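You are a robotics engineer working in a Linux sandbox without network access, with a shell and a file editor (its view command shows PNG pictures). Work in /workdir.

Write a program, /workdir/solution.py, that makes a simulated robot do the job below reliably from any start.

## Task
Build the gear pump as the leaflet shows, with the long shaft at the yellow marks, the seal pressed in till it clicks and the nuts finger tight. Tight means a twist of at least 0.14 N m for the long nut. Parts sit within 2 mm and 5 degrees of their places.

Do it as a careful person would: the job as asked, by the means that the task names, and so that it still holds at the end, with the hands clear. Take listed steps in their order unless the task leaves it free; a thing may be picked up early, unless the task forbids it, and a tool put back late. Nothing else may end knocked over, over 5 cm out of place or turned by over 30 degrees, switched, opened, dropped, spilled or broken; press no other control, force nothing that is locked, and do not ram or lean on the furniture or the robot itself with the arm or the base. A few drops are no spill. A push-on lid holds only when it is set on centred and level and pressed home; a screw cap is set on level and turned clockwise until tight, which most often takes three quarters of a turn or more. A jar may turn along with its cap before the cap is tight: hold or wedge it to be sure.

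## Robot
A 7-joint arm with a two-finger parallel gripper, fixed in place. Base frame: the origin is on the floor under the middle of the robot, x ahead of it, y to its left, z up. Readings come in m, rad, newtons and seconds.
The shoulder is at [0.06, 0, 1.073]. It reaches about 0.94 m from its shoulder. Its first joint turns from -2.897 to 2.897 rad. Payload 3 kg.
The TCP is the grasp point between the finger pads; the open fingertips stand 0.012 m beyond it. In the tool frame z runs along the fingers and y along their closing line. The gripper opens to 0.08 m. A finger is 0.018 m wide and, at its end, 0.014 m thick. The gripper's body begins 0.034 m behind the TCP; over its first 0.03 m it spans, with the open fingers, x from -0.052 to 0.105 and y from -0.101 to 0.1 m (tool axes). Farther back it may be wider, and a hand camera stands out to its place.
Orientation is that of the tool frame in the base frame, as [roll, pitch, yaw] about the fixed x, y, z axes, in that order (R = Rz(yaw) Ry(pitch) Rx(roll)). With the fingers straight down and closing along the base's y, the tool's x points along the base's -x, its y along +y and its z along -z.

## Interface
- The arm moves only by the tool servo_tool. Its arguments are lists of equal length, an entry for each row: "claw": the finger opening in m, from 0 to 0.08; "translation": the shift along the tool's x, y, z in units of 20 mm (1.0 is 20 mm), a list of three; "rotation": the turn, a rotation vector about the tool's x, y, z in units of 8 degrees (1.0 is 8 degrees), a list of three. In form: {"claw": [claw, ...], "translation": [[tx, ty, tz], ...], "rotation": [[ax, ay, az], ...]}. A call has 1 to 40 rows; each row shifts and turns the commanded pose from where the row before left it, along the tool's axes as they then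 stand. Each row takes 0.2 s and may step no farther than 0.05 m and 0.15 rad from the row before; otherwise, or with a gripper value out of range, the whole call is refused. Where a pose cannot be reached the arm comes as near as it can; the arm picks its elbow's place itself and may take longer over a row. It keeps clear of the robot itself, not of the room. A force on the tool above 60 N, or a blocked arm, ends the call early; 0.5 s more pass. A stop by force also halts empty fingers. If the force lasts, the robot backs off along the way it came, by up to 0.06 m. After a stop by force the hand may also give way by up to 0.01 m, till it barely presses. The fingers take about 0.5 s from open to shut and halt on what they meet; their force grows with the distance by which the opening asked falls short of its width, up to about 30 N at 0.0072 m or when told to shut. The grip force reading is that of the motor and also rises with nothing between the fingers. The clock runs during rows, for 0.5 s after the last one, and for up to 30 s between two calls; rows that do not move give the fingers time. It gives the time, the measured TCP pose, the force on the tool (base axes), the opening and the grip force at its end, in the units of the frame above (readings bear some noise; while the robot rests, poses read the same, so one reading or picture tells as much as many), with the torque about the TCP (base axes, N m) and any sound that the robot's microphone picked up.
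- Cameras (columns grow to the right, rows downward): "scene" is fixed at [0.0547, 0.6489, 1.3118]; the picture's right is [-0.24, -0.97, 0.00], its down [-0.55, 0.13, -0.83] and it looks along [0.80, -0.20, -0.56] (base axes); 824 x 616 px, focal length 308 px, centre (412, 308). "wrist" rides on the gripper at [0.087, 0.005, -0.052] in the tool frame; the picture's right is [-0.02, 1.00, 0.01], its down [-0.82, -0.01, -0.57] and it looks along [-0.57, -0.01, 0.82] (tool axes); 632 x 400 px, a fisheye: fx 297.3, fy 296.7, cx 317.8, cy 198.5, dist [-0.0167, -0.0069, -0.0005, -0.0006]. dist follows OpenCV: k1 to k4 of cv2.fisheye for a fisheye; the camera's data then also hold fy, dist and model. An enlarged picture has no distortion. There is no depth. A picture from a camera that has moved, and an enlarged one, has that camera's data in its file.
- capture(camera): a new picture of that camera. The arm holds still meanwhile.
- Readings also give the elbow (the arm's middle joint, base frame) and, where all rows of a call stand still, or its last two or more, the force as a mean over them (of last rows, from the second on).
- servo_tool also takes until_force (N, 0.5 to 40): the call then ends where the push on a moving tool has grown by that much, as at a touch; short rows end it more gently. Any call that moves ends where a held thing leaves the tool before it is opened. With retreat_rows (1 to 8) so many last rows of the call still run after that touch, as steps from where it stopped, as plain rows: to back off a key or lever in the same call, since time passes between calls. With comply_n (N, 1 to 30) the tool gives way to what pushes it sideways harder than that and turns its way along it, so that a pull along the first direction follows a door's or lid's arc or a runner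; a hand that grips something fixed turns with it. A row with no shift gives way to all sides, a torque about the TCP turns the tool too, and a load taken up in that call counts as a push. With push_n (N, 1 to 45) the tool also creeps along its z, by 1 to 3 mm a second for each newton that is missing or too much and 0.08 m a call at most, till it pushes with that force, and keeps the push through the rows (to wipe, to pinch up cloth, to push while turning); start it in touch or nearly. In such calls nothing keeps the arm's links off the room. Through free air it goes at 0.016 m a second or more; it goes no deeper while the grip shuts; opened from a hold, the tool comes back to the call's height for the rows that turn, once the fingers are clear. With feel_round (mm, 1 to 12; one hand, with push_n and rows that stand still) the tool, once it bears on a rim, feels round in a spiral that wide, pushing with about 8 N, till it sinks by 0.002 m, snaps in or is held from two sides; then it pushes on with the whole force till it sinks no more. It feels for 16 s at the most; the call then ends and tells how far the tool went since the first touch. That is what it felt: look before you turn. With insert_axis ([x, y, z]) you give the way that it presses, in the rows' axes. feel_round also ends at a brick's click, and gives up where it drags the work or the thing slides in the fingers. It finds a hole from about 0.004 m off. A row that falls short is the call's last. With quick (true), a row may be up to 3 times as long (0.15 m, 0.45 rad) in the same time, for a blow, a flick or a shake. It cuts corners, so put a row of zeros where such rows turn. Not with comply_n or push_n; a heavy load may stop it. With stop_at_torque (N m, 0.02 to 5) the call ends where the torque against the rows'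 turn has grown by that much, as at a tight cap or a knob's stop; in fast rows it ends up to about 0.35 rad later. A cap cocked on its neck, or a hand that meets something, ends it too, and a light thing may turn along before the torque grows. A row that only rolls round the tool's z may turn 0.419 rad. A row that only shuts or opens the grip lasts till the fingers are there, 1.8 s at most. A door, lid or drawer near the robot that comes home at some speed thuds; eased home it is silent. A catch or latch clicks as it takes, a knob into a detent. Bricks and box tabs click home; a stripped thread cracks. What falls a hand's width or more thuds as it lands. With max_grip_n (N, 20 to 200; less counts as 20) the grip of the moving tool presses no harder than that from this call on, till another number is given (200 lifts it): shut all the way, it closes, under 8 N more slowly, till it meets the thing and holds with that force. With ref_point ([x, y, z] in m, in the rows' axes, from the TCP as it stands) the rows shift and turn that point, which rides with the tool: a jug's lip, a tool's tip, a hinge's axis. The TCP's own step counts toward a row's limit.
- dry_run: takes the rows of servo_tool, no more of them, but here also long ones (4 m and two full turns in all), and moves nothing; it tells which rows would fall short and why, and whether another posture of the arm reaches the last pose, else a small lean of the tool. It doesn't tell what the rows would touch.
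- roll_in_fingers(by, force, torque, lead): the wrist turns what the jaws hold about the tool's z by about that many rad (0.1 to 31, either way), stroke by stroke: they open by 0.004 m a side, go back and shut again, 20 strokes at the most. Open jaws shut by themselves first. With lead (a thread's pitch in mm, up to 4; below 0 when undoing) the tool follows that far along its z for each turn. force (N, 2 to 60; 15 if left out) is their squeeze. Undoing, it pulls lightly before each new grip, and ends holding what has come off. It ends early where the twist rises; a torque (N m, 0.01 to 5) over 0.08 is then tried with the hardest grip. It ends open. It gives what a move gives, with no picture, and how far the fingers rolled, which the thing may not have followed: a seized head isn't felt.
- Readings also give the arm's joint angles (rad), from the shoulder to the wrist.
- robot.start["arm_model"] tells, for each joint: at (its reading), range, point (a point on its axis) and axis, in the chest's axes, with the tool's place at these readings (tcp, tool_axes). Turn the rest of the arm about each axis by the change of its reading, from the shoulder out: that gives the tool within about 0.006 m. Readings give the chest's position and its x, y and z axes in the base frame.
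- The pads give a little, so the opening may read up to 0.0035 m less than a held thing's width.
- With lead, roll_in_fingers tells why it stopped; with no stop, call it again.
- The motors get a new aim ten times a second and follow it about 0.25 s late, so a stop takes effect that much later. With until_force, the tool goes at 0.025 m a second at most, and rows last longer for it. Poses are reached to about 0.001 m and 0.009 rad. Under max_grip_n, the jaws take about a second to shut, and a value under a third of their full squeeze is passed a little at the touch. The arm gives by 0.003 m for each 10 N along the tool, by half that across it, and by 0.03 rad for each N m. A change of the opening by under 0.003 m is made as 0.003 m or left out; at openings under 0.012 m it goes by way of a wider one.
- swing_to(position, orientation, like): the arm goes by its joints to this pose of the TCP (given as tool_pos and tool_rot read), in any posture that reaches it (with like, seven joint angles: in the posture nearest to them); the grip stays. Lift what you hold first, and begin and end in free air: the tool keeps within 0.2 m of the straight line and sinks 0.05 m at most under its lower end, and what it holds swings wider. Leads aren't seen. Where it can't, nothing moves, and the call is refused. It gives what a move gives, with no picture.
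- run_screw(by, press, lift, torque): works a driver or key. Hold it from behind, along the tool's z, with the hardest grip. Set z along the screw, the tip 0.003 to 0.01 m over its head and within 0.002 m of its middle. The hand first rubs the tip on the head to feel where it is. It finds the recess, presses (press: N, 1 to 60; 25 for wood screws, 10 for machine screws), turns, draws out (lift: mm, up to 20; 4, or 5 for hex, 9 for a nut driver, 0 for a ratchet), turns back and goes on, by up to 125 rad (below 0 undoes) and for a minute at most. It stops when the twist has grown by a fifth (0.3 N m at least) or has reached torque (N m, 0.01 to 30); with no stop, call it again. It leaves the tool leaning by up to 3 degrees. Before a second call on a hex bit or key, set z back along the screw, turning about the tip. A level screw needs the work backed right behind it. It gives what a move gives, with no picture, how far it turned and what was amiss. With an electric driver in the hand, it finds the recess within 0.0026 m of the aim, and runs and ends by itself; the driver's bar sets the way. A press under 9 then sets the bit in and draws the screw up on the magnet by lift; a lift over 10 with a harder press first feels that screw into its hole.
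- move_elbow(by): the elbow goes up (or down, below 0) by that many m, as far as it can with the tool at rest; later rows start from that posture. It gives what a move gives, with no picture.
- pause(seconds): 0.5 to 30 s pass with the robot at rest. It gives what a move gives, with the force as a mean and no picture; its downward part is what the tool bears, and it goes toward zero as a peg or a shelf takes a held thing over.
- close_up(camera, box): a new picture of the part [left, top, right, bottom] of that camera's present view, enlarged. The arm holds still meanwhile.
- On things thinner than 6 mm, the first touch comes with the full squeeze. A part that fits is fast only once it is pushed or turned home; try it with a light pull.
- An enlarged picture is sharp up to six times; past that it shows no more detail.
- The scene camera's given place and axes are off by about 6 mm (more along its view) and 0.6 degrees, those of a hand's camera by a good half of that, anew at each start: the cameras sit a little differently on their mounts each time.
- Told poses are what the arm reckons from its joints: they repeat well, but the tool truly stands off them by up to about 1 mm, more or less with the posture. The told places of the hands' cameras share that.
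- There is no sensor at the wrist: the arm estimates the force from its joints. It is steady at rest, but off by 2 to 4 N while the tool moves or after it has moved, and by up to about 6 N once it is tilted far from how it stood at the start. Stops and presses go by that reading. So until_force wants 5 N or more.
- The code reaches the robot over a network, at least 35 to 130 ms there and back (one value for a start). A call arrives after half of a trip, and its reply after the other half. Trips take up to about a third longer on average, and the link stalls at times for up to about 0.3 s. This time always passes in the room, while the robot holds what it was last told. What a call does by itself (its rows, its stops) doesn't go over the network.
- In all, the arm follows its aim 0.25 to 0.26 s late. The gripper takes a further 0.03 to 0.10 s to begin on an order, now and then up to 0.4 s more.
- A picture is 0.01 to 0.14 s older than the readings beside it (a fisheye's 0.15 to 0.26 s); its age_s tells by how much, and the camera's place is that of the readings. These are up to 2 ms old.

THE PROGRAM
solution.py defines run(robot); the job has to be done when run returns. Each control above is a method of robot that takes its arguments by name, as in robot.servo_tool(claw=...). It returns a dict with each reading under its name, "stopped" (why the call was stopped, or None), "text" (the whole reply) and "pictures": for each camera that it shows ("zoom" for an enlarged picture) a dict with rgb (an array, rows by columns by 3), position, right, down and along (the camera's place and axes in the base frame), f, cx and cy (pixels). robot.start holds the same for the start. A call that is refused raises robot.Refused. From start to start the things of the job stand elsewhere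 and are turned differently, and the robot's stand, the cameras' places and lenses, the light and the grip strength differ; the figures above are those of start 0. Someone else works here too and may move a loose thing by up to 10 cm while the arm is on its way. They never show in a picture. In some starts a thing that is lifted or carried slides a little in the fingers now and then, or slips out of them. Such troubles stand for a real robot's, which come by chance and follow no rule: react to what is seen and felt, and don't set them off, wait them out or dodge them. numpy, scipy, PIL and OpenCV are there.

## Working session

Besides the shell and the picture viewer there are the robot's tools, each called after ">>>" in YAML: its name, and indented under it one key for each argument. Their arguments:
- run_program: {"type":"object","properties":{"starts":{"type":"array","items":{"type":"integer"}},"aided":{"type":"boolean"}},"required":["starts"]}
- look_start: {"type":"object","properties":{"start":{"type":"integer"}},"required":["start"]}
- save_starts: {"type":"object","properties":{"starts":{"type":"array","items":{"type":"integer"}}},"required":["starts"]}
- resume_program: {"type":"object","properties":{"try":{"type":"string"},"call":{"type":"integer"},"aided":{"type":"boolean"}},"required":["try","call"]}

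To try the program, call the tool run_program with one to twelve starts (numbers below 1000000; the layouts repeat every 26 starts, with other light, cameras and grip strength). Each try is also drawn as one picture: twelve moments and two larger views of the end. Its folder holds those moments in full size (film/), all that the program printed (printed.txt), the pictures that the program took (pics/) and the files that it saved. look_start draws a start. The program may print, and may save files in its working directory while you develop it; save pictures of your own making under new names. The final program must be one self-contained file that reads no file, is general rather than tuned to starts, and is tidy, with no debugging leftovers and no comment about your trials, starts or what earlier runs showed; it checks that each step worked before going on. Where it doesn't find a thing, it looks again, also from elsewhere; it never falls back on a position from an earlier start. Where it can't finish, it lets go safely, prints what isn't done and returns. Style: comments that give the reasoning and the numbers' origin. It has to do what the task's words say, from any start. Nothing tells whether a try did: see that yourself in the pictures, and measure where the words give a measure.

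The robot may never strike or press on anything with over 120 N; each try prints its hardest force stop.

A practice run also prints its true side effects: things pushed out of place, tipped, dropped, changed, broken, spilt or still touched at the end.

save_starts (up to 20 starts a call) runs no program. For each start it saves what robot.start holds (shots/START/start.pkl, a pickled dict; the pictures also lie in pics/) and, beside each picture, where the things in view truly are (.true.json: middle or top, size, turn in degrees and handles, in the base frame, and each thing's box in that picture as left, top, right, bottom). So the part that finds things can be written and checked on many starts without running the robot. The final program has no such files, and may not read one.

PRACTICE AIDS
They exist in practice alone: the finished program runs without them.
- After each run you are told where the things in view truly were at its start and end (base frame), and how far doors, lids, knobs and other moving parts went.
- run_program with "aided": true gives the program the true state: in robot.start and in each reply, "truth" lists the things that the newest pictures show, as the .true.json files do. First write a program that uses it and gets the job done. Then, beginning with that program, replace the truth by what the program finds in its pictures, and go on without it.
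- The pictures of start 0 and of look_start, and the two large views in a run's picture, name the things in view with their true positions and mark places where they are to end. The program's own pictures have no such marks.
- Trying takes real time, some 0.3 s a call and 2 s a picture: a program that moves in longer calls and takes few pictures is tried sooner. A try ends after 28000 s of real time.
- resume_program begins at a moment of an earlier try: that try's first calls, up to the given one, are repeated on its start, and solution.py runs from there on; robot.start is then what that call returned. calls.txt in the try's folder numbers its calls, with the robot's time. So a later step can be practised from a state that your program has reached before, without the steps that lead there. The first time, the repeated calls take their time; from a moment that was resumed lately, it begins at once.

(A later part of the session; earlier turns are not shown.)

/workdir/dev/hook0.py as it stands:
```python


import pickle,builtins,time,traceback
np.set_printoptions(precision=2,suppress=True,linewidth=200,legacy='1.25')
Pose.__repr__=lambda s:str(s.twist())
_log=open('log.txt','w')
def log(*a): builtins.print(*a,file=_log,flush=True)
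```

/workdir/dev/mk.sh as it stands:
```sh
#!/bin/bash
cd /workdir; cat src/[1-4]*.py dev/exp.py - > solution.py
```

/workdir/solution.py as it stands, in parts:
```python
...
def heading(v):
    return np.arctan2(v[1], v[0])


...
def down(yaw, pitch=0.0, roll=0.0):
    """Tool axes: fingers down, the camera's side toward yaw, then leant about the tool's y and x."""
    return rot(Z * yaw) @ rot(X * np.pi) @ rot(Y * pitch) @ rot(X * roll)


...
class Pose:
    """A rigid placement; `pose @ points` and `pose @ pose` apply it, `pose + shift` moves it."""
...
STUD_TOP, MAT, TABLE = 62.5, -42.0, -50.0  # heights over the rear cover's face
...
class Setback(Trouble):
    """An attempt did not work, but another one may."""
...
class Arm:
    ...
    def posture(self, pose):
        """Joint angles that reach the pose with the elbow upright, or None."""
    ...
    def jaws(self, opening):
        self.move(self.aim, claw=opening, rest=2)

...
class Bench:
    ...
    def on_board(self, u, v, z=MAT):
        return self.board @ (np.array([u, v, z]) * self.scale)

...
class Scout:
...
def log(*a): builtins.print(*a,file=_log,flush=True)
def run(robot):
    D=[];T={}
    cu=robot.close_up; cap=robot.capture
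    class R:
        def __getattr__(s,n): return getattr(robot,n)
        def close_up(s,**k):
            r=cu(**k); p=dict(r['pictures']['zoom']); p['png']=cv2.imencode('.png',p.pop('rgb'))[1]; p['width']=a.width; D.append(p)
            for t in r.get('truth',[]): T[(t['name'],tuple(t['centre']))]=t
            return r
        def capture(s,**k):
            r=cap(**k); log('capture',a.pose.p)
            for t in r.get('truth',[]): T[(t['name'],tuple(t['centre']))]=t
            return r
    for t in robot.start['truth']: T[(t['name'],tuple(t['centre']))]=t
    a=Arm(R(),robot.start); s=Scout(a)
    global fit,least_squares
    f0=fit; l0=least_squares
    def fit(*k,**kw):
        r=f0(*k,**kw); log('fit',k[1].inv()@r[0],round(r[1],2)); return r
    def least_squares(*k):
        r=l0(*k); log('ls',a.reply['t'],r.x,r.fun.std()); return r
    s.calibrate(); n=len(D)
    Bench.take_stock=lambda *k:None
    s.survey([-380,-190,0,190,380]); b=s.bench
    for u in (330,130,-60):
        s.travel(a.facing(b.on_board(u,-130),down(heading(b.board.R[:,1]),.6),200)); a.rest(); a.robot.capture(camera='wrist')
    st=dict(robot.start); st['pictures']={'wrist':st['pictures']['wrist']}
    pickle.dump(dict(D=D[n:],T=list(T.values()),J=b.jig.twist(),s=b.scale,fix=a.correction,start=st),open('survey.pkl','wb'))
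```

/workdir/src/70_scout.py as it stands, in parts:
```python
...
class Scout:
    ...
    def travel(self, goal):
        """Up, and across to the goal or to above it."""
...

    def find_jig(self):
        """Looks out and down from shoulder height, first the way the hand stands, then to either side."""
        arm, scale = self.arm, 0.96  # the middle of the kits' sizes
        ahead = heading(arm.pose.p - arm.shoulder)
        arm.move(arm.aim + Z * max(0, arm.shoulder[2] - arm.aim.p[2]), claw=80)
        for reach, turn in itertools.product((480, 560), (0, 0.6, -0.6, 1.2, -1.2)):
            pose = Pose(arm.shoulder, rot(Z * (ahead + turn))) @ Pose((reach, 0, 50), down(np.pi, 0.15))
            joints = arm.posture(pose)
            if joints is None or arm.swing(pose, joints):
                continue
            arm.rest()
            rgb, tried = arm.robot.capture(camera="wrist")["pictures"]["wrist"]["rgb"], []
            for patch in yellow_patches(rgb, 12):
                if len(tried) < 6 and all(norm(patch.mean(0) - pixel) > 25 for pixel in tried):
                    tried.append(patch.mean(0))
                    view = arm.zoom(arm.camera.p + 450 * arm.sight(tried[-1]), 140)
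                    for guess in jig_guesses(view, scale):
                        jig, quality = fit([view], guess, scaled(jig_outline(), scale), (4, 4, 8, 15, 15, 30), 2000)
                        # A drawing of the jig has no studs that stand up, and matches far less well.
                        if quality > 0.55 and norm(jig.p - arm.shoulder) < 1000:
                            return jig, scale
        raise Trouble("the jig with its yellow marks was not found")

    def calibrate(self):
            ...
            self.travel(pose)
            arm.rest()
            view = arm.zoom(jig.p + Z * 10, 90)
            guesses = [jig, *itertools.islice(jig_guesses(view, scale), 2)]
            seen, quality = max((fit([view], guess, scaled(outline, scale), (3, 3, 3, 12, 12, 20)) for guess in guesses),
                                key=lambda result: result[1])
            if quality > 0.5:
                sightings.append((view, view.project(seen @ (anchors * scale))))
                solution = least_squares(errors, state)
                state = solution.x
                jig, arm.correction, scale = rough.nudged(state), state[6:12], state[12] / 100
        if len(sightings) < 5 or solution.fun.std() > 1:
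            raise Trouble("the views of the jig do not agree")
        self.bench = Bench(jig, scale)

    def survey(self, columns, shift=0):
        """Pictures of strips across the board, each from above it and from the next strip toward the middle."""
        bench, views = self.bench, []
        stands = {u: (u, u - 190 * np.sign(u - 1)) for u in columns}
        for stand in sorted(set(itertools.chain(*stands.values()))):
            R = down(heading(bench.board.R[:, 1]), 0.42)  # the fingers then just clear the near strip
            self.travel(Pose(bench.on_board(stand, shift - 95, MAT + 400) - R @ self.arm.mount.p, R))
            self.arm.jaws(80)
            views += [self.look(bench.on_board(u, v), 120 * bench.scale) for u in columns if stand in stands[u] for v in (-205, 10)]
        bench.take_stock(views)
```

```bash
cd /workdir; for d in runs/024*; do echo $d; grep -v '^fit' $d/log.txt | sed 's/  */ /g'; grep '^fit' $d/log.txt | awk '{printf $NF" "}'; done
```

```text
runs/024_start140
capture [ 405.8 332.5 1123.3]
ls 7.2 [ 3.88 0.75 -1.76 1.64 -2.97 -0.2 -0. 0. -0. -0. -0. 0. 96. ] 2.804312154301913e-12
ls 10.1 [ 5.81 1.97 -8.44 -6.25 -7.36 -3.07 -0.01 0.01 0.01 7.97 -5.34 0.24 97.82] 0.037119313456687175
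ls 13.4 [ 5.86 4.78 -11.36 -6.34 -6.91 -5. -0.05 0.74 3.79 7.91 -5.42 2.36 97.9 ] 0.04092192757690943
ls 18.3 [ 4.55 3.76 -12.22 -5.54 -6.3 -5.34 1.28 -0.65 3.56 7.56 -5.37 3. 98.02] 0.04707999788824582
ls 21.0 [ 4.48 3.79 -12.24 -4.63 -5.91 -6.26 1.44 -0.64 4.86 7.62 -5.78 3.88 97.6 ] 0.05835936574444043
ls 24.1 [ 4.49 3.81 -12.11 -4.11 -5.91 -6.76 1.45 -0.58 5.15 7.53 -5.87 4.16 97.48] 0.06111284612274278
ls 30.5 [ 4.53 3.78 -12.01 -4.35 -6.42 -6.56 1.48 -0.58 5.13 7.21 -6.12 3.75 97.45] 0.062247359648992466
ls 33.4 [ 4.51 3.84 -12.1 -4.75 -6.67 -6.99 1.67 -0.65 5.34 7.09 -6.73 4.03 97.4 ] 0.06532381484547414
ls 36.4 [ 4.49 3.85 -12.05 -4.78 -6.84 -6.92 1.71 -0.7 5.18 6.84 -6.82 3.89 97.43] 0.06796150219388016
ls 40.0 [ 4.52 3.85 -11.94 -4.75 -6.88 -7.16 1.75 -0.68 4.96 6.65 -7.11 4.09 97.49] 0.0773586855402861
ls 42.9 [ 4.51 3.86 -11.83 -4.79 -6.85 -7.68 1.82 -0.57 4.85 6.83 -7.34 4.6 97.49] 0.08189966349274916
0.83 0.88 0.88 0.88 0.81 0.81 0.81 0.81 0.81 0.81 0.84 0.84 0.82 0.82 0.82 0.77 0.77 0.77 0.77 0.88 0.75 0.9 0.9 0.9 0.89 0.89 0.89 runs/024_start144
capture [ 485.7 -221. 1122.7]
capture [ 536.5 58.1 1122.7]
ls 11.4 [-2.27 -0.39 1.57 4.88 3.26 -1.19 0. -0. -0. 0. -0. 0. 96. ] 5.029045290453796e-13
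ls 14.2 [-4.58 -2.25 1.34 -0.21 9.82 2.24 0.02 0.02 -0.01 5.74 6.42 -0.15 95.74] 0.03352021081060876
ls 17.6 [-4.53 -1.51 5.12 -0.14 10.98 0.75 -0.04 2.61 -3.33 5.75 6.24 1.75 95.94] 0.053396276357406354
ls 23.2 [-5.22 -1.85 4.9 -0.14 8.18 3.74 0.69 2.13 -2.96 5.62 5.96 -2.33 95.77] 0.051226345446198474
ls 25.8 [-5.23 -1.64 5.04 -0.15 8.24 5.55 0.43 2.63 -2.97 6.58 7.07 -3.95 95.77] 0.07192575294819556
ls 28.9 [-5.23 -1.64 4.94 0.03 8.02 5.04 0.48 2.55 -2.91 6.52 6.9 -3.81 95.78] 0.06791790984326981
ls 35.4 [-5.2 -1.58 4.93 0.2 7.57 6.08 0.42 2.43 -2.43 5.8 7.27 -4.74 95.6 ] 0.08235388344097222
ls 38.6 [-5.25 -1.49 4.7 -0.1 7.79 4.58 0.71 2.31 -2.1 5.81 6.45 -3.27 95.55] 0.08818714027237316
ls 41.7 [-5.24 -1.53 4.73 -0.18 7.65 5.07 0.63 2.31 -2.1 5.78 6.66 -3.77 95.54] 0.08966421534838338
ls 45.7 [-5.31 -1.5 4.97 -0.13 7.74 5.32 0.54 2.35 -2.93 5.4 7.28 -3.88 95.79] 0.13534436429237634
0.75 0.88 0.88 0.88 0.86 0.86 0.86 0.8 0.8 0.8 0.86 0.86 0.82 0.82 0.82 0.81 0.81 0.81 0.79 0.87 0.87 0.87 0.79 0.88 0.88 0.88 
```

```bash
cd /workdir && python3 - <<'E'
s=open('src/70_scout.py').read()
s=s.replace('''            R = down(heading(bench.board.R[:, 1]), 0.42)  # the fingers then just clear the near strip
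            self.travel(Pose(bench.on_board(stand, shift - 95, MAT + 400) - R @ self.arm.mount.p, R))
            self.arm.jaws(80)
''','''            self.perch(bench.on_board(stand, shift - 95, MAT + 400))
''')
s=s.replace('''    def find_jig(self):''','''    def perch(self, eye):
        """Puts the camera at eye, looking down with the open fingers 30 degrees off on the robot's side."""
        arm = self.arm
        for turn in (0, -0.15, -0.3, -0.45, -0.6, -0.9, 0.5):
            R = down(heading(self.bench.board.R[:, 1]) + turn, 0.42)
            pose = Pose(eye - R @ arm.mount.p, R)
            if arm.posture(pose) is not None:
                self.travel(pose)
                return arm.jaws(80)
        raise Setback("the camera cannot be brought there")

    def find_jig(self):''')
s=s.replace('least_squares(errors, state)','least_squares(errors, state, loss="cauchy" if len(sightings) > 7 else "linear", f_scale=0.15)')
open('src/70_scout.py','w').write(s)
old=open('solution.py').read(); tail=old[old.index('def run(robot):'):].replace('def least_squares(*k):','def least_squares(*k,**kw):').replace('l0(*k)','l0(*k,**kw)')
open('dev/collect.py','w').write(tail)
E
cat src/[1-5]*.py src/70_scout.py dev/hook0.py dev/collect.py > solution.py
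```

```text
(no output)
```

>>> run_program:
  starts: [130,133,134,140,142,143,144,146,149,150,152,154]
  aided: true

```text
start 130: the program crashed; ended at 56 s after 65 calls; force stops 0; side effects: none; picture: runs/025_start130/film.png
truly, at the start (base frame, m): drive gear middle [0.784, 0.354, 0.79], turned -50.0 degrees; idler gear middle [0.821, 0.309, 0.779], turned -50.0 degrees; journal bush middle [0.694, 0.167, 0.757], turned -76.0 degrees; dowel pin middle [0.853, 0.239, 0.774], turned 159.0 degrees; side plate middle [0.572, 0.617, 0.76], turned -50.0 degrees; journal bush middle [0.642, 0.135, 0.757], turned -178.0 degrees; side plate middle [0.483, 0.725, 0.76], turned -50.0 degrees; gear housing middle [0.374, 0.648, 0.76], turned -27.0 degrees; pump front cover middle [0.493, 0.434, 0.761], turned -61.0 degrees; thick washer middle [0.324, 0.611, 0.76], turned 121.0 degrees; thick washer middle [0.357, 0.572, 0.76], turned -68.0 degrees; thick washer middle [0.391, 0.533, 0.76], turned -56.0 degrees; thick washer middle [0.424, 0.493, 0.76], turned 108.0 degrees; shaft seal middle [0.782, 0.26, 0.755], turned 153.0 degrees; long nut middle [0.55, 0.26, 0.757], turned 143.0 degrees; long nut middle [0.658, 0.18, 0.757], turned -46.0 degrees
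truly, at the end (base frame, m): drive gear middle [0.784, 0.354, 0.79], turned -50.0 degrees; idler gear middle [0.821, 0.309, 0.779], turned -50.0 degrees; journal bush middle [0.694, 0.167, 0.757], turned -76.0 degrees; dowel pin middle [0.853, 0.239, 0.774], turned 159.0 degrees; side plate middle [0.572, 0.617, 0.76], turned -50.0 degrees; journal bush middle [0.642, 0.135, 0.757], turned -178.0 degrees; dowel pin middle [0.895, 0.22, 0.774], turned 91.0 degrees; side plate middle [0.483, 0.725, 0.76], turned -50.0 degrees; gear housing middle [0.374, 0.648, 0.76], turned -27.0 degrees; pump front cover middle [0.493, 0.434, 0.761], turned -61.0 degrees; thick washer middle [0.324, 0.611, 0.76], turned 121.0 degrees; thick washer middle [0.357, 0.572, 0.76], turned -68.0 degrees; thick washer middle [0.391, 0.533, 0.76], turned -56.0 degrees; thick washer middle [0.424, 0.493, 0.76], turned 108.0 degrees; shaft seal middle [0.782, 0.26, 0.755], turned 153.0 degrees; long nut middle [0.55, 0.26, 0.757], turned 143.0 degrees
Traceback (most recent call last):
  File "solution.py", line 1041, in run
    s.travel(a.facing(b.on_board(u,-130),down(heading(b.board.R[:,1]),.6),200)); a.rest(); a.robot.capture(camera='wrist')
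    ~~~~~~~~^^^^^^^^^^^^^^^^^^^^^^^^^^^^^^^^^^^^^^^^^^^^^^^^^^^^^^^^^^^^^^^^^^^
  File "solution.py", line 924, in travel
    raise Setback("there is no clear way for the hand")
<run_path>.Setback: there is no clear way for the hand

start 133: the program crashed; ended at 63 s after 68 calls; force stops 0; side effects: none; picture: runs/025_start133/film.png
truly, at the start (base frame, m): drive gear middle [0.694, 0.289, 0.792], turned -48.0 degrees; idler gear middle [0.73, 0.249, 0.781], turned -48.0 degrees; journal bush middle [0.459, 0.207, 0.761], turned 61.0 degrees; dowel pin middle [0.771, 0.231, 0.777], turned -61.0 degrees; side plate middle [0.485, 0.527, 0.764], turned -48.0 degrees; journal bush middle [0.711, 0.03, 0.761], turned -56.0 degrees; dowel pin middle [0.803, 0.168, 0.777], turned 107.0 degrees; side plate middle [0.398, 0.624, 0.764], turned -48.0 degrees; gear housing middle [0.138, 0.544, 0.756], turned -104.0 degrees; pump front cover middle [0.391, 0.303, 0.765], turned 161.0 degrees; thick washer middle [0.252, 0.512, 0.764], turned -57.0 degrees; thick washer middle [0.286, 0.475, 0.764], turned -38.0 degrees; thick washer middle [0.318, 0.44, 0.764], turned -31.0 degrees; thick washer middle [0.351, 0.403, 0.764], turned -30.0 degrees; shaft seal middle [0.69, 0.176, 0.759], turned -39.0 degrees; long nut middle [0.497, 0.231, 0.761], turned -46.0 degrees
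truly, at the end (base frame, m): drive gear middle [0.694, 0.289, 0.792], turned -48.0 degrees; idler gear middle [0.73, 0.249, 0.781], turned -48.0 degrees; journal bush middle [0.459, 0.207, 0.761], turned 61.0 degrees; dowel pin middle [0.771, 0.231, 0.777], turned -61.0 degrees; side plate middle [0.485, 0.527, 0.764], turned -48.0 degrees; journal bush middle [0.711, 0.03, 0.761], turned -56.0 degrees; dowel pin middle [0.803, 0.168, 0.777], turned 107.0 degrees; side plate middle [0.398, 0.624, 0.764], turned -48.0 degrees; gear housing middle [0.138, 0.544, 0.756], turned -104.0 degrees; pump front cover middle [0.391, 0.303, 0.765], turned 161.0 degrees; thick washer middle [0.252, 0.512, 0.764], turned -57.0 degrees; thick washer middle [0.286, 0.475, 0.764], turned -38.0 degrees; thick washer middle [0.318, 0.44, 0.764], turned -31.0 degrees; thick washer middle [0.351, 0.403, 0.764], turned -30.0 degrees; shaft seal middle [0.69, 0.176, 0.759], turned -39.0 degrees; long nut middle [0.497, 0.231, 0.761], turned -46.0 degrees
Traceback (most recent call last):
  File "solution.py", line 1041, in run
    s.travel(a.facing(b.on_board(u,-130),down(heading(b.board.R[:,1]),.6),200)); a.rest(); a.robot.capture(camera='wrist')
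    ~~~~~~~~^^^^^^^^^^^^^^^^^^^^^^^^^^^^^^^^^^^^^^^^^^^^^^^^^^^^^^^^^^^^^^^^^^^
  File "solution.py", line 924, in travel
    raise Setback("there is no clear way for the hand")
<run_path>.Setback: there is no clear way for the hand

start 134: the program crashed; ended at 59 s after 65 calls; force stops 0; side effects: none; picture: runs/025_start134/film.png
truly, at the start (base frame, m): drive gear middle [0.828, 0.257, 0.792], turned -51.0 degrees; idler gear middle [0.833, 0.129, 0.779], turned 176.0 degrees; journal bush middle [0.537, 0.357, 0.759], turned -163.0 degrees; dowel pin middle [0.879, 0.156, 0.776], turned 114.0 degrees; side plate middle [0.622, 0.519, 0.763], turned -51.0 degrees; journal bush middle [0.721, 0.176, 0.759], turned 94.0 degrees; dowel pin middle [0.936, 0.123, 0.776], turned -121.0 degrees; side plate middle [0.536, 0.627, 0.763], turned -51.0 degrees; gear housing middle [0.456, 0.521, 0.763], turned -61.0 degrees; pump front cover middle [0.314, 0.542, 0.764], turned 148.0 degrees; thick washer middle [0.377, 0.517, 0.763], turned -51.0 degrees; thick washer middle [0.407, 0.477, 0.763], turned 126.0 degrees; thick washer middle [0.443, 0.438, 0.763], turned -61.0 degrees; thick washer middle [0.474, 0.396, 0.763], turned 112.0 degrees; shaft seal middle [0.879, 0.079, 0.758], turned -126.0 degrees; long nut middle [0.751, 0.211, 0.76], turned 147.0 degrees
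truly, at the end (base frame, m): drive gear middle [0.828, 0.257, 0.792], turned -51.0 degrees; idler gear middle [0.833, 0.129, 0.779], turned 176.0 degrees; journal bush middle [0.537, 0.357, 0.759], turned -163.0 degrees; dowel pin middle [0.879, 0.156, 0.776], turned 114.0 degrees; side plate middle [0.622, 0.519, 0.763], turned -51.0 degrees; journal bush middle [0.721, 0.176, 0.759], turned 94.0 degrees; dowel pin middle [0.936, 0.123, 0.776], turned -121.0 degrees; side plate middle [0.536, 0.627, 0.763], turned -51.0 degrees; gear housing middle [0.456, 0.521, 0.763], turned -61.0 degrees; pump front cover middle [0.314, 0.542, 0.764], turned 148.0 degrees; thick washer middle [0.377, 0.517, 0.763], turned -51.0 degrees; thick washer middle [0.407, 0.477, 0.763], turned 126.0 degrees; thick washer middle [0.443, 0.438, 0.763], turned -61.0 degrees; thick washer middle [0.474, 0.396, 0.763], turned 112.0 degrees; shaft seal middle [0.879, 0.079, 0.758], turned -126.0 degrees; long nut middle [0.751, 0.211, 0.76], turned 147.0 degrees
Traceback (most recent call last):
  File "solution.py", line 1041, in run
    s.travel(a.facing(b.on_board(u,-130),down(heading(b.board.R[:,1]),.6),200)); a.rest(); a.robot.capture(camera='wrist')
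    ~~~~~~~~^^^^^^^^^^^^^^^^^^^^^^^^^^^^^^^^^^^^^^^^^^^^^^^^^^^^^^^^^^^^^^^^^^^
  File "solution.py", line 924, in travel
    raise Setback("there is no clear way for the hand")
<run_path>.Setback: there is no clear way for the hand

start 140: the program crashed; ended at 65 s after 68 calls; force stops 0; side effects: none; picture: runs/025_start140/film.png
truly, at the start (base frame, m): drive gear middle [0.785, 0.302, 0.79], turned -52.0 degrees; idler gear middle [0.82, 0.257, 0.779], turned -52.0 degrees; journal bush middle [0.431, 0.383, 0.757], turned 159.0 degrees; dowel pin middle [0.855, 0.213, 0.774], turned -52.0 degrees; side plate middle [0.585, 0.564, 0.761], turned -52.0 degrees; journal bush middle [0.714, 0.516, 0.75], turned 47.0 degrees; dowel pin middle [0.878, 0.147, 0.774], turned 49.0 degrees; side plate middle [0.501, 0.672, 0.761], turned -52.0 degrees; gear housing middle [0.297, 0.593, 0.761], turned 65.0 degrees; pump front cover middle [0.52, 0.283, 0.762], turned -162.0 degrees; thick washer middle [0.342, 0.566, 0.761], turned 116.0 degrees; thick washer middle [0.375, 0.526, 0.761], turned -59.0 degrees; thick washer middle [0.403, 0.486, 0.761], turned -68.0 degrees; thick washer middle [0.435, 0.447, 0.761], turned 126.0 degrees; shaft seal middle [0.896, 0.097, 0.756], turned 106.0 degrees; long nut middle [0.634, 0.169, 0.758], turned 52.0 degrees
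truly, at the end (base frame, m): drive gear middle [0.785, 0.302, 0.79], turned -52.0 degrees; idler gear middle [0.82, 0.257, 0.779], turned -52.0 degrees; journal bush middle [0.431, 0.383, 0.757], turned 159.0 degrees; dowel pin middle [0.855, 0.213, 0.774], turned -52.0 degrees; side plate middle [0.585, 0.564, 0.761], turned -52.0 degrees; journal bush middle [0.714, 0.516, 0.75], turned 47.0 degrees; dowel pin middle [0.878, 0.147, 0.774], turned 49.0 degrees; side plate middle [0.501, 0.672, 0.761], turned -52.0 degrees; gear housing middle [0.297, 0.593, 0.761], turned 65.0 degrees; pump front cover middle [0.52, 0.283, 0.762], turned -162.0 degrees; thick washer middle [0.342, 0.566, 0.761], turned 116.0 degrees; thick washer middle [0.375, 0.526, 0.761], turned -59.0 degrees; thick washer middle [0.403, 0.486, 0.761], turned -68.0 degrees; thick washer middle [0.435, 0.447, 0.761], turned 126.0 degrees; shaft seal middle [0.896, 0.097, 0.756], turned 106.0 degrees; long nut middle [0.634, 0.169, 0.758], turned 52.0 degrees
Traceback (most recent call last):
  File "solution.py", line 1041, in run
    s.travel(a.facing(b.on_board(u,-130),down(heading(b.board.R[:,1]),.6),200)); a.rest(); a.robot.capture(camera='wrist')
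    ~~~~~~~~^^^^^^^^^^^^^^^^^^^^^^^^^^^^^^^^^^^^^^^^^^^^^^^^^^^^^^^^^^^^^^^^^^^
  File "solution.py", line 924, in travel
    raise Setback("there is no clear way for the hand")
<run_path>.Setback: there is no clear way for the hand

start 142: the program crashed; ended at 77 s after 71 calls; force stops 0; side effects: none; picture: runs/025_start142/film.png
truly, at the start (base frame, m): drive gear middle [0.779, 0.16, 0.787], turned -50.0 degrees; idler gear middle [0.814, 0.118, 0.777], turned -50.0 degrees; journal bush middle [0.572, 0.237, 0.756], turned -123.0 degrees; dowel pin middle [0.849, 0.076, 0.772], turned 70.0 degrees; side plate middle [0.58, 0.407, 0.759], turned -50.0 degrees; journal bush middle [0.873, 0.092, 0.756], turned -43.0 degrees; dowel pin middle [0.89, 0.011, 0.772], turned -77.0 degrees; side plate middle [0.496, 0.509, 0.759], turned -50.0 degrees; gear housing middle [0.583, 0.123, 0.759], turned -2.0 degrees; pump front cover middle [0.361, 0.484, 0.76], turned -143.0 degrees; thick washer middle [0.346, 0.401, 0.759], turned -52.0 degrees; thick washer middle [0.378, 0.365, 0.759], turned 121.0 degrees; thick washer middle [0.407, 0.327, 0.759], turned 148.0 degrees; thick washer middle [0.44, 0.291, 0.759], turned 119.0 degrees; shaft seal middle [0.799, -0.043, 0.754], turned -115.0 degrees; long nut middle [0.609, 0.009, 0.756], turned -159.0 degrees
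truly, at the end (base frame, m): drive gear middle [0.779, 0.16, 0.787], turned -50.0 degrees; idler gear middle [0.814, 0.118, 0.777], turned -50.0 degrees; journal bush middle [0.572, 0.237, 0.756], turned -123.0 degrees; dowel pin middle [0.849, 0.076, 0.772], turned 70.0 degrees; side plate middle [0.58, 0.407, 0.759], turned -50.0 degrees; journal bush middle [0.873, 0.092, 0.756], turned -43.0 degrees; dowel pin middle [0.89, 0.011, 0.772], turned -77.0 degrees; side plate middle [0.496, 0.509, 0.759], turned -50.0 degrees; gear housing middle [0.583, 0.123, 0.759], turned -2.0 degrees; pump front cover middle [0.361, 0.484, 0.76], turned -143.0 degrees; thick washer middle [0.346, 0.401, 0.759], turned -52.0 degrees; thick washer middle [0.378, 0.365, 0.759], turned 121.0 degrees; thick washer middle [0.407, 0.327, 0.759], turned 148.0 degrees; thick washer middle [0.44, 0.291, 0.759], turned 119.0 degrees; shaft seal middle [0.799, -0.043, 0.754], turned -115.0 degrees; long nut middle [0.609, 0.009, 0.756], turned -159.0 degrees
Traceback (most recent call last):
  File "solution.py", line 1041, in run
    s.travel(a.facing(b.on_board(u,-130),down(heading(b.board.R[:,1]),.6),200)); a.rest(); a.robot.capture(camera='wrist')
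    ~~~~~~~~^^^^^^^^^^^^^^^^^^^^^^^^^^^^^^^^^^^^^^^^^^^^^^^^^^^^^^^^^^^^^^^^^^^
  File "solution.py", line 924, in travel
    raise Setback("there is no clear way for the hand")
<run_path>.Setback: there is no clear way for the hand

start 143: the program crashed; ended at 66 s after 68 calls; force stops 0; side effects: none; picture: runs/025_start143/film.png
truly, at the start (base frame, m): drive gear middle [0.684, 0.349, 0.787], turned -43.0 degrees; idler gear middle [0.727, 0.31, 0.776], turned -43.0 degrees; journal bush middle [0.719, 0.045, 0.754], turned -61.0 degrees; dowel pin middle [0.769, 0.27, 0.771], turned -101.0 degrees; side plate middle [0.44, 0.582, 0.757], turned -43.0 degrees; journal bush middle [0.831, 0.252, 0.754], turned -171.0 degrees; dowel pin middle [0.811, 0.231, 0.771], turned -126.0 degrees; side plate middle [0.338, 0.677, 0.757], turned -43.0 degrees; gear housing middle [0.443, 0.286, 0.757], turned 113.0 degrees; pump front cover middle [0.187, 0.47, 0.758], turned 118.0 degrees; thick washer middle [0.193, 0.545, 0.757], turned 135.0 degrees; thick washer middle [0.231, 0.51, 0.757], turned -46.0 degrees; thick washer middle [0.271, 0.474, 0.757], turned -29.0 degrees; thick washer middle [0.308, 0.44, 0.757], turned 144.0 degrees; shaft seal middle [0.786, 0.182, 0.752], turned -150.0 degrees; long nut middle [0.587, 0.221, 0.754], turned -41.0 degrees
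truly, at the end (base frame, m): drive gear middle [0.684, 0.349, 0.787], turned -43.0 degrees; idler gear middle [0.727, 0.31, 0.776], turned -43.0 degrees; journal bush middle [0.719, 0.045, 0.754], turned -61.0 degrees; dowel pin middle [0.769, 0.27, 0.771], turned -101.0 degrees; side plate middle [0.44, 0.582, 0.757], turned -43.0 degrees; journal bush middle [0.831, 0.252, 0.754], turned -171.0 degrees; dowel pin middle [0.811, 0.231, 0.771], turned -126.0 degrees; side plate middle [0.338, 0.677, 0.757], turned -43.0 degrees; gear housing middle [0.443, 0.286, 0.757], turned 113.0 degrees; pump front cover middle [0.187, 0.47, 0.758], turned 118.0 degrees; thick washer middle [0.193, 0.545, 0.757], turned 135.0 degrees; thick washer middle [0.231, 0.51, 0.757], turned -46.0 degrees; thick washer middle [0.271, 0.474, 0.757], turned -29.0 degrees; thick washer middle [0.308, 0.44, 0.757], turned 144.0 degrees; shaft seal middle [0.786, 0.182, 0.752], turned -150.0 degrees; long nut middle [0.587, 0.221, 0.754], turned -41.0 degrees
Traceback (most recent call last):
  File "solution.py", line 1041, in run
    s.travel(a.facing(b.on_board(u,-130),down(heading(b.board.R[:,1]),.6),200)); a.rest(); a.robot.capture(camera='wrist')
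    ~~~~~~~~^^^^^^^^^^^^^^^^^^^^^^^^^^^^^^^^^^^^^^^^^^^^^^^^^^^^^^^^^^^^^^^^^^^
  File "solution.py", line 924, in travel
    raise Setback("there is no clear way for the hand")
<run_path>.Setback: there is no clear way for the hand

start 144: the program crashed; ended at 70 s after 72 calls; force stops 0; side effects: none; picture: runs/025_start144/film.png
truly, at the start (base frame, m): drive gear middle [0.818, 0.206, 0.785], turned -51.0 degrees; idler gear middle [0.853, 0.163, 0.774], turned -51.0 degrees; journal bush middle [0.87, 0.008, 0.753], turned 116.0 degrees; side plate middle [0.619, 0.46, 0.756], turned -51.0 degrees; journal bush middle [0.618, 0.039, 0.746], turned 48.0 degrees; dowel pin middle [0.928, 0.101, 0.77], turned -169.0 degrees; side plate middle [0.535, 0.563, 0.756], turned -51.0 degrees; gear housing middle [0.692, 0.132, 0.756], turned 81.0 degrees; pump front cover middle [0.334, 0.392, 0.756], turned -17.0 degrees; thick washer middle [0.38, 0.458, 0.756], turned -70.0 degrees; thick washer middle [0.413, 0.419, 0.756], turned -40.0 degrees; thick washer middle [0.443, 0.381, 0.756], turned 134.0 degrees; thick washer middle [0.476, 0.34, 0.756], turned -43.0 degrees; shaft seal middle [0.844, 0.087, 0.752], turned 10.0 degrees; long nut middle [0.607, 0.124, 0.754], turned -73.0 degrees; long nut middle [0.7, -0.003, 0.754], turned 124.0 degrees
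truly, at the end (base frame, m): drive gear middle [0.818, 0.206, 0.785], turned -51.0 degrees; idler gear middle [0.853, 0.163, 0.774], turned -51.0 degrees; journal bush middle [0.87, 0.008, 0.753], turned 116.0 degrees; dowel pin middle [0.888, 0.119, 0.77], turned 69.0 degrees; side plate middle [0.619, 0.46, 0.756], turned -51.0 degrees; journal bush middle [0.618, 0.039, 0.746], turned 48.0 degrees; dowel pin middle [0.928, 0.101, 0.77], turned -169.0 degrees; side plate middle [0.535, 0.563, 0.756], turned -51.0 degrees; gear housing middle [0.692, 0.132, 0.756], turned 81.0 degrees; pump front cover middle [0.334, 0.392, 0.756], turned -17.0 degrees; thick washer middle [0.38, 0.458, 0.756], turned -70.0 degrees; thick washer middle [0.413, 0.419, 0.756], turned -40.0 degrees; thick washer middle [0.443, 0.381, 0.756], turned 134.0 degrees; thick washer middle [0.476, 0.34, 0.756], turned -43.0 degrees; shaft seal middle [0.844, 0.087, 0.752], turned 10.0 degrees; long nut middle [0.607, 0.124, 0.754], turned -73.0 degrees
Traceback (most recent call last):
  File "solution.py", line 1041, in run
    s.travel(a.facing(b.on_board(u,-130),down(heading(b.board.R[:,1]),.6),200)); a.rest(); a.robot.capture(camera='wrist')
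    ~~~~~~~~^^^^^^^^^^^^^^^^^^^^^^^^^^^^^^^^^^^^^^^^^^^^^^^^^^^^^^^^^^^^^^^^^^^
  File "solution.py", line 924, in travel
    raise Setback("there is no clear way for the hand")
<run_path>.Setback: there is no clear way for the hand

start 146: the program crashed; ended at 63 s after 68 calls; force stops 0; side effects: none; picture: runs/025_start146/film.png
truly, at the start (base frame, m): drive gear middle [0.665, 0.388, 0.791], turned -40.0 degrees; idler gear middle [0.708, 0.352, 0.78], turned -40.0 degrees; journal bush middle [0.682, 0.157, 0.759], turned -114.0 degrees; dowel pin middle [0.751, 0.316, 0.775], turned -51.0 degrees; side plate middle [0.417, 0.599, 0.762], turned -40.0 degrees; journal bush middle [0.413, 0.314, 0.759], turned 159.0 degrees; dowel pin middle [0.794, 0.281, 0.775], turned 161.0 degrees; side plate middle [0.313, 0.685, 0.762], turned -40.0 degrees; gear housing middle [0.394, 0.396, 0.762], turned 159.0 degrees; pump front cover middle [0.156, 0.617, 0.763], turned 155.0 degrees; thick washer middle [0.181, 0.55, 0.762], turned -53.0 degrees; thick washer middle [0.221, 0.517, 0.762], turned -25.0 degrees; thick washer middle [0.258, 0.486, 0.762], turned 151.0 degrees; thick washer middle [0.299, 0.453, 0.762], turned 146.0 degrees; shaft seal middle [0.699, 0.234, 0.757], turned 179.0 degrees; long nut middle [0.496, 0.189, 0.751], turned -85.0 degrees
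truly, at the end (base frame, m): drive gear middle [0.665, 0.388, 0.791], turned -40.0 degrees; idler gear middle [0.708, 0.352, 0.78], turned -40.0 degrees; journal bush middle [0.682, 0.157, 0.759], turned -114.0 degrees; dowel pin middle [0.751, 0.316, 0.775], turned -51.0 degrees; side plate middle [0.417, 0.599, 0.762], turned -40.0 degrees; journal bush middle [0.413, 0.314, 0.759], turned 159.0 degrees; dowel pin middle [0.794, 0.281, 0.775], turned 161.0 degrees; side plate middle [0.313, 0.685, 0.762], turned -40.0 degrees; gear housing middle [0.394, 0.396, 0.762], turned 159.0 degrees; pump front cover middle [0.156, 0.617, 0.763], turned 155.0 degrees; thick washer middle [0.181, 0.55, 0.762], turned -53.0 degrees; thick washer middle [0.221, 0.517, 0.762], turned -25.0 degrees; thick washer middle [0.258, 0.486, 0.762], turned 151.0 degrees; thick washer middle [0.299, 0.453, 0.762], turned 146.0 degrees; shaft seal middle [0.699, 0.234, 0.757], turned 179.0 degrees; long nut middle [0.496, 0.189, 0.751], turned -85.0 degrees
Traceback (most recent call last):
  File "solution.py", line 1041, in run
    s.travel(a.facing(b.on_board(u,-130),down(heading(b.board.R[:,1]),.6),200)); a.rest(); a.robot.capture(camera='wrist')
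    ~~~~~~~~^^^^^^^^^^^^^^^^^^^^^^^^^^^^^^^^^^^^^^^^^^^^^^^^^^^^^^^^^^^^^^^^^^^
  File "solution.py", line 924, in travel
    raise Setback("there is no clear way for the hand")
<run_path>.Setback: there is no clear way for the hand

start 149: the program crashed; ended at 64 s after 68 calls; force stops 0; side effects: none; picture: runs/025_start149/film.png
truly, at the start (base frame, m): drive gear middle [0.715, 0.259, 0.788], turned -49.0 degrees; idler gear middle [0.75, 0.219, 0.778], turned -49.0 degrees; journal bush middle [0.43, 0.238, 0.757], turned -140.0 degrees; dowel pin middle [0.784, 0.151, 0.773], turned -55.0 degrees; side plate middle [0.512, 0.5, 0.76], turned -49.0 degrees; journal bush middle [0.475, 0.186, 0.757], turned 32.0 degrees; dowel pin middle [0.834, 0.149, 0.773], turned 156.0 degrees; side plate middle [0.426, 0.599, 0.76], turned -49.0 degrees; gear housing middle [0.26, 0.594, 0.757], turned -51.0 degrees; pump front cover middle [0.386, 0.291, 0.761], turned -6.0 degrees; thick washer middle [0.28, 0.49, 0.76], turned -40.0 degrees; thick washer middle [0.311, 0.455, 0.76], turned -64.0 degrees; thick washer middle [0.343, 0.416, 0.76], turned 120.0 degrees; thick washer middle [0.375, 0.381, 0.76], turned 131.0 degrees; shaft seal middle [0.764, 0.128, 0.755], turned 0.0 degrees; long nut middle [0.571, 0.175, 0.757], turned 130.0 degrees
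truly, at the end (base frame, m): drive gear middle [0.715, 0.259, 0.788], turned -49.0 degrees; idler gear middle [0.75, 0.219, 0.778], turned -49.0 degrees; journal bush middle [0.43, 0.238, 0.757], turned -140.0 degrees; dowel pin middle [0.784, 0.151, 0.773], turned -55.0 degrees; side plate middle [0.512, 0.5, 0.76], turned -49.0 degrees; journal bush middle [0.475, 0.186, 0.757], turned 32.0 degrees; dowel pin middle [0.834, 0.149, 0.773], turned 156.0 degrees; side plate middle [0.426, 0.599, 0.76], turned -49.0 degrees; gear housing middle [0.26, 0.594, 0.757], turned -51.0 degrees; pump front cover middle [0.386, 0.291, 0.761], turned -6.0 degrees; thick washer middle [0.28, 0.49, 0.76], turned -40.0 degrees; thick washer middle [0.311, 0.455, 0.76], turned -64.0 degrees; thick washer middle [0.343, 0.416, 0.76], turned 120.0 degrees; thick washer middle [0.375, 0.381, 0.76], turned 131.0 degrees; shaft seal middle [0.764, 0.128, 0.755], turned 0.0 degrees; long nut middle [0.571, 0.175, 0.757], turned 130.0 degrees
Traceback (most recent call last):
  File "solution.py", line 1041, in run
    s.travel(a.facing(b.on_board(u,-130),down(heading(b.board.R[:,1]),.6),200)); a.rest(); a.robot.capture(camera='wrist')
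    ~~~~~~~~^^^^^^^^^^^^^^^^^^^^^^^^^^^^^^^^^^^^^^^^^^^^^^^^^^^^^^^^^^^^^^^^^^^
  File "solution.py", line 924, in travel
    raise Setback("there is no clear way for the hand")
<run_path>.Setback: there is no clear way for the hand

start 150: the program crashed; ended at 69 s after 72 calls; force stops 0; side effects: none; picture: runs/025_start150/film.png
truly, at the start (base frame, m): drive gear middle [0.763, 0.248, 0.788], turned -45.0 degrees; idler gear middle [0.803, 0.207, 0.776], turned -45.0 degrees; journal bush middle [0.64, 0.003, 0.75], turned -109.0 degrees; dowel pin middle [0.829, 0.153, 0.772], turned 54.0 degrees; side plate middle [0.534, 0.486, 0.758], turned -45.0 degrees; journal bush middle [0.459, 0.228, 0.755], turned 33.0 degrees; dowel pin middle [0.883, 0.127, 0.772], turned -10.0 degrees; side plate middle [0.437, 0.583, 0.758], turned -45.0 degrees; gear housing middle [0.552, 0.27, 0.758], turned 93.0 degrees; pump front cover middle [0.301, 0.571, 0.758], turned -136.0 degrees; thick washer middle [0.293, 0.459, 0.758], turned -49.0 degrees; thick washer middle [0.327, 0.423, 0.758], turned 138.0 degrees; thick washer middle [0.363, 0.387, 0.758], turned 148.0 degrees; thick washer middle [0.399, 0.349, 0.758], turned 126.0 degrees; shaft seal middle [0.845, 0.114, 0.753], turned 45.0 degrees; long nut middle [0.599, 0.076, 0.755], turned -79.0 degrees
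truly, at the end (base frame, m): drive gear middle [0.763, 0.248, 0.788], turned -45.0 degrees; idler gear middle [0.803, 0.207, 0.776], turned -45.0 degrees; journal bush middle [0.64, 0.003, 0.75], turned -109.0 degrees; dowel pin middle [0.829, 0.153, 0.772], turned 54.0 degrees; side plate middle [0.534, 0.486, 0.758], turned -45.0 degrees; journal bush middle [0.459, 0.228, 0.755], turned 33.0 degrees; dowel pin middle [0.883, 0.127, 0.772], turned -10.0 degrees; side plate middle [0.437, 0.583, 0.758], turned -45.0 degrees; gear housing middle [0.552, 0.27, 0.758], turned 93.0 degrees; pump front cover middle [0.301, 0.571, 0.758], turned -136.0 degrees; shaft seal middle [0.845, 0.114, 0.753], turned 45.0 degrees; long nut middle [0.599, 0.076, 0.755], turned -79.0 degrees; long nut middle [0.698, 0.004, 0.755], turned 33.0 degrees; long nut middle [0.744, -0.002, 0.755], turned -17.0 degrees; long nut middle [0.819, -0.05, 0.747], turned 171.0 degrees; gear pump board middle [0.585, 0.295, 0.754], turned -45.0 degrees
Traceback (most recent call last):
  File "solution.py", line 1041, in run
    s.travel(a.facing(b.on_board(u,-130),down(heading(b.board.R[:,1]),.6),200)); a.rest(); a.robot.capture(camera='wrist')
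    ~~~~~~~~^^^^^^^^^^^^^^^^^^^^^^^^^^^^^^^^^^^^^^^^^^^^^^^^^^^^^^^^^^^^^^^^^^^
  File "solution.py", line 924, in travel
    raise Setback("there is no clear way for the hand")
<run_path>.Setback: there is no clear way for the hand

start 152: the program crashed; ended at 72 s after 72 calls; force stops 0; side effects: none; picture: runs/025_start152/film.png
truly, at the start (base frame, m): drive gear middle [0.799, 0.14, 0.787], turned -50.0 degrees; idler gear middle [0.711, 0.041, 0.774], turned 171.0 degrees; journal bush middle [0.567, 0.082, 0.754], turned 178.0 degrees; dowel pin middle [0.872, 0.051, 0.771], turned 157.0 degrees; side plate middle [0.588, 0.401, 0.757], turned -50.0 degrees; journal bush middle [0.707, 0.124, 0.754], turned 72.0 degrees; dowel pin middle [0.919, 0.025, 0.771], turned 158.0 degrees; side plate middle [0.499, 0.508, 0.757], turned -50.0 degrees; gear housing middle [0.565, 0.243, 0.757], turned 131.0 degrees; pump front cover middle [0.319, 0.329, 0.758], turned 139.0 degrees; thick washer middle [0.34, 0.396, 0.757], turned -49.0 degrees; thick washer middle [0.374, 0.355, 0.757], turned -39.0 degrees; thick washer middle [0.405, 0.317, 0.757], turned 118.0 degrees; thick washer middle [0.439, 0.278, 0.757], turned -71.0 degrees; shaft seal middle [0.835, -0.098, 0.752], turned 6.0 degrees; long nut middle [0.607, 0.043, 0.754], turned 47.0 degrees
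truly, at the end (base frame, m): drive gear middle [0.799, 0.14, 0.787], turned -50.0 degrees; idler gear middle [0.711, 0.041, 0.774], turned 171.0 degrees; journal bush middle [0.567, 0.082, 0.754], turned 178.0 degrees; dowel pin middle [0.872, 0.051, 0.771], turned 157.0 degrees; side plate middle [0.588, 0.401, 0.757], turned -50.0 degrees; journal bush middle [0.707, 0.124, 0.754], turned 72.0 degrees; dowel pin middle [0.919, 0.025, 0.771], turned 158.0 degrees; side plate middle [0.499, 0.508, 0.757], turned -50.0 degrees; gear housing middle [0.565, 0.243, 0.757], turned 131.0 degrees; pump front cover middle [0.319, 0.329, 0.758], turned 139.0 degrees; shaft seal middle [0.835, -0.098, 0.752], turned 6.0 degrees; long nut middle [0.607, 0.043, 0.754], turned 47.0 degrees; long nut middle [0.653, -0.037, 0.754], turned 115.0 degrees; long nut middle [0.696, -0.113, 0.754], turned -128.0 degrees; long nut middle [0.773, -0.123, 0.754], turned 133.0 degrees; gear pump board middle [0.622, 0.204, 0.753], turned -50.0 degrees
Traceback (most recent call last):
  File "solution.py", line 1041, in run
    s.travel(a.facing(b.on_board(u,-130),down(heading(b.board.R[:,1]),.6),200)); a.rest(); a.robot.capture(camera='wrist')
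    ~~~~~~~~^^^^^^^^^^^^^^^^^^^^^^^^^^^^^^^^^^^^^^^^^^^^^^^^^^^^^^^^^^^^^^^^^^^
  File "solution.py", line 924, in travel
    raise Setback("there is no clear way for the hand")
<run_path>.Setback: there is no clear way for the hand

start 154: the program crashed; ended at 60 s after 68 calls; force stops 0; side effects: none; picture: runs/025_start154/film.png
truly, at the start (base frame, m): drive gear middle [0.682, 0.319, 0.789], turned -47.0 degrees; idler gear middle [0.719, 0.279, 0.778], turned -47.0 degrees; journal bush middle [0.335, 0.361, 0.758], turned 25.0 degrees; dowel pin middle [0.755, 0.24, 0.774], turned -47.0 degrees; side plate middle [0.473, 0.554, 0.761], turned -47.0 degrees; journal bush middle [0.709, 0.002, 0.75], turned 40.0 degrees; dowel pin middle [0.808, 0.187, 0.774], turned 57.0 degrees; side plate middle [0.385, 0.65, 0.761], turned -47.0 degrees; gear housing middle [0.458, 0.347, 0.761], turned 60.0 degrees; pump front cover middle [0.348, 0.299, 0.759], turned 24.0 degrees; thick washer middle [0.242, 0.538, 0.761], turned -51.0 degrees; thick washer middle [0.275, 0.501, 0.761], turned -36.0 degrees; thick washer middle [0.306, 0.467, 0.761], turned -58.0 degrees; thick washer middle [0.34, 0.431, 0.761], turned -46.0 degrees; shaft seal middle [0.742, 0.193, 0.756], turned -136.0 degrees; long nut middle [0.482, 0.171, 0.75], turned -44.0 degrees
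truly, at the end (base frame, m): drive gear middle [0.682, 0.319, 0.789], turned -47.0 degrees; idler gear middle [0.719, 0.279, 0.778], turned -47.0 degrees; dowel pin middle [0.755, 0.24, 0.774], turned -47.0 degrees; side plate middle [0.473, 0.554, 0.761], turned -47.0 degrees; journal bush middle [0.709, 0.002, 0.75], turned 40.0 degrees; dowel pin middle [0.808, 0.187, 0.774], turned 57.0 degrees; side plate middle [0.385, 0.65, 0.761], turned -47.0 degrees; gear housing middle [0.458, 0.347, 0.761], turned 60.0 degrees; pump front cover middle [0.348, 0.299, 0.759], turned 24.0 degrees; thick washer middle [0.242, 0.538, 0.761], turned -51.0 degrees; thick washer middle [0.275, 0.501, 0.761], turned -36.0 degrees; thick washer middle [0.306, 0.467, 0.761], turned -58.0 degrees; thick washer middle [0.34, 0.431, 0.761], turned -46.0 degrees; shaft seal middle [0.742, 0.193, 0.756], turned -136.0 degrees; long nut middle [0.482, 0.171, 0.75], turned -44.0 degrees; long nut middle [0.559, 0.142, 0.758], turned 78.0 degrees
Traceback (most recent call last):
  File "solution.py", line 1041, in run
    s.travel(a.facing(b.on_board(u,-130),down(heading(b.board.R[:,1]),.6),200)); a.rest(); a.robot.capture(camera='wrist')
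    ~~~~~~~~^^^^^^^^^^^^^^^^^^^^^^^^^^^^^^^^^^^^^^^^^^^^^^^^^^^^^^^^^^^^^^^^^^^
  File "solution.py", line 924, in travel
    raise Setback("there is no clear way for the hand")
<run_path>.Setback: there is no clear way for the hand
```

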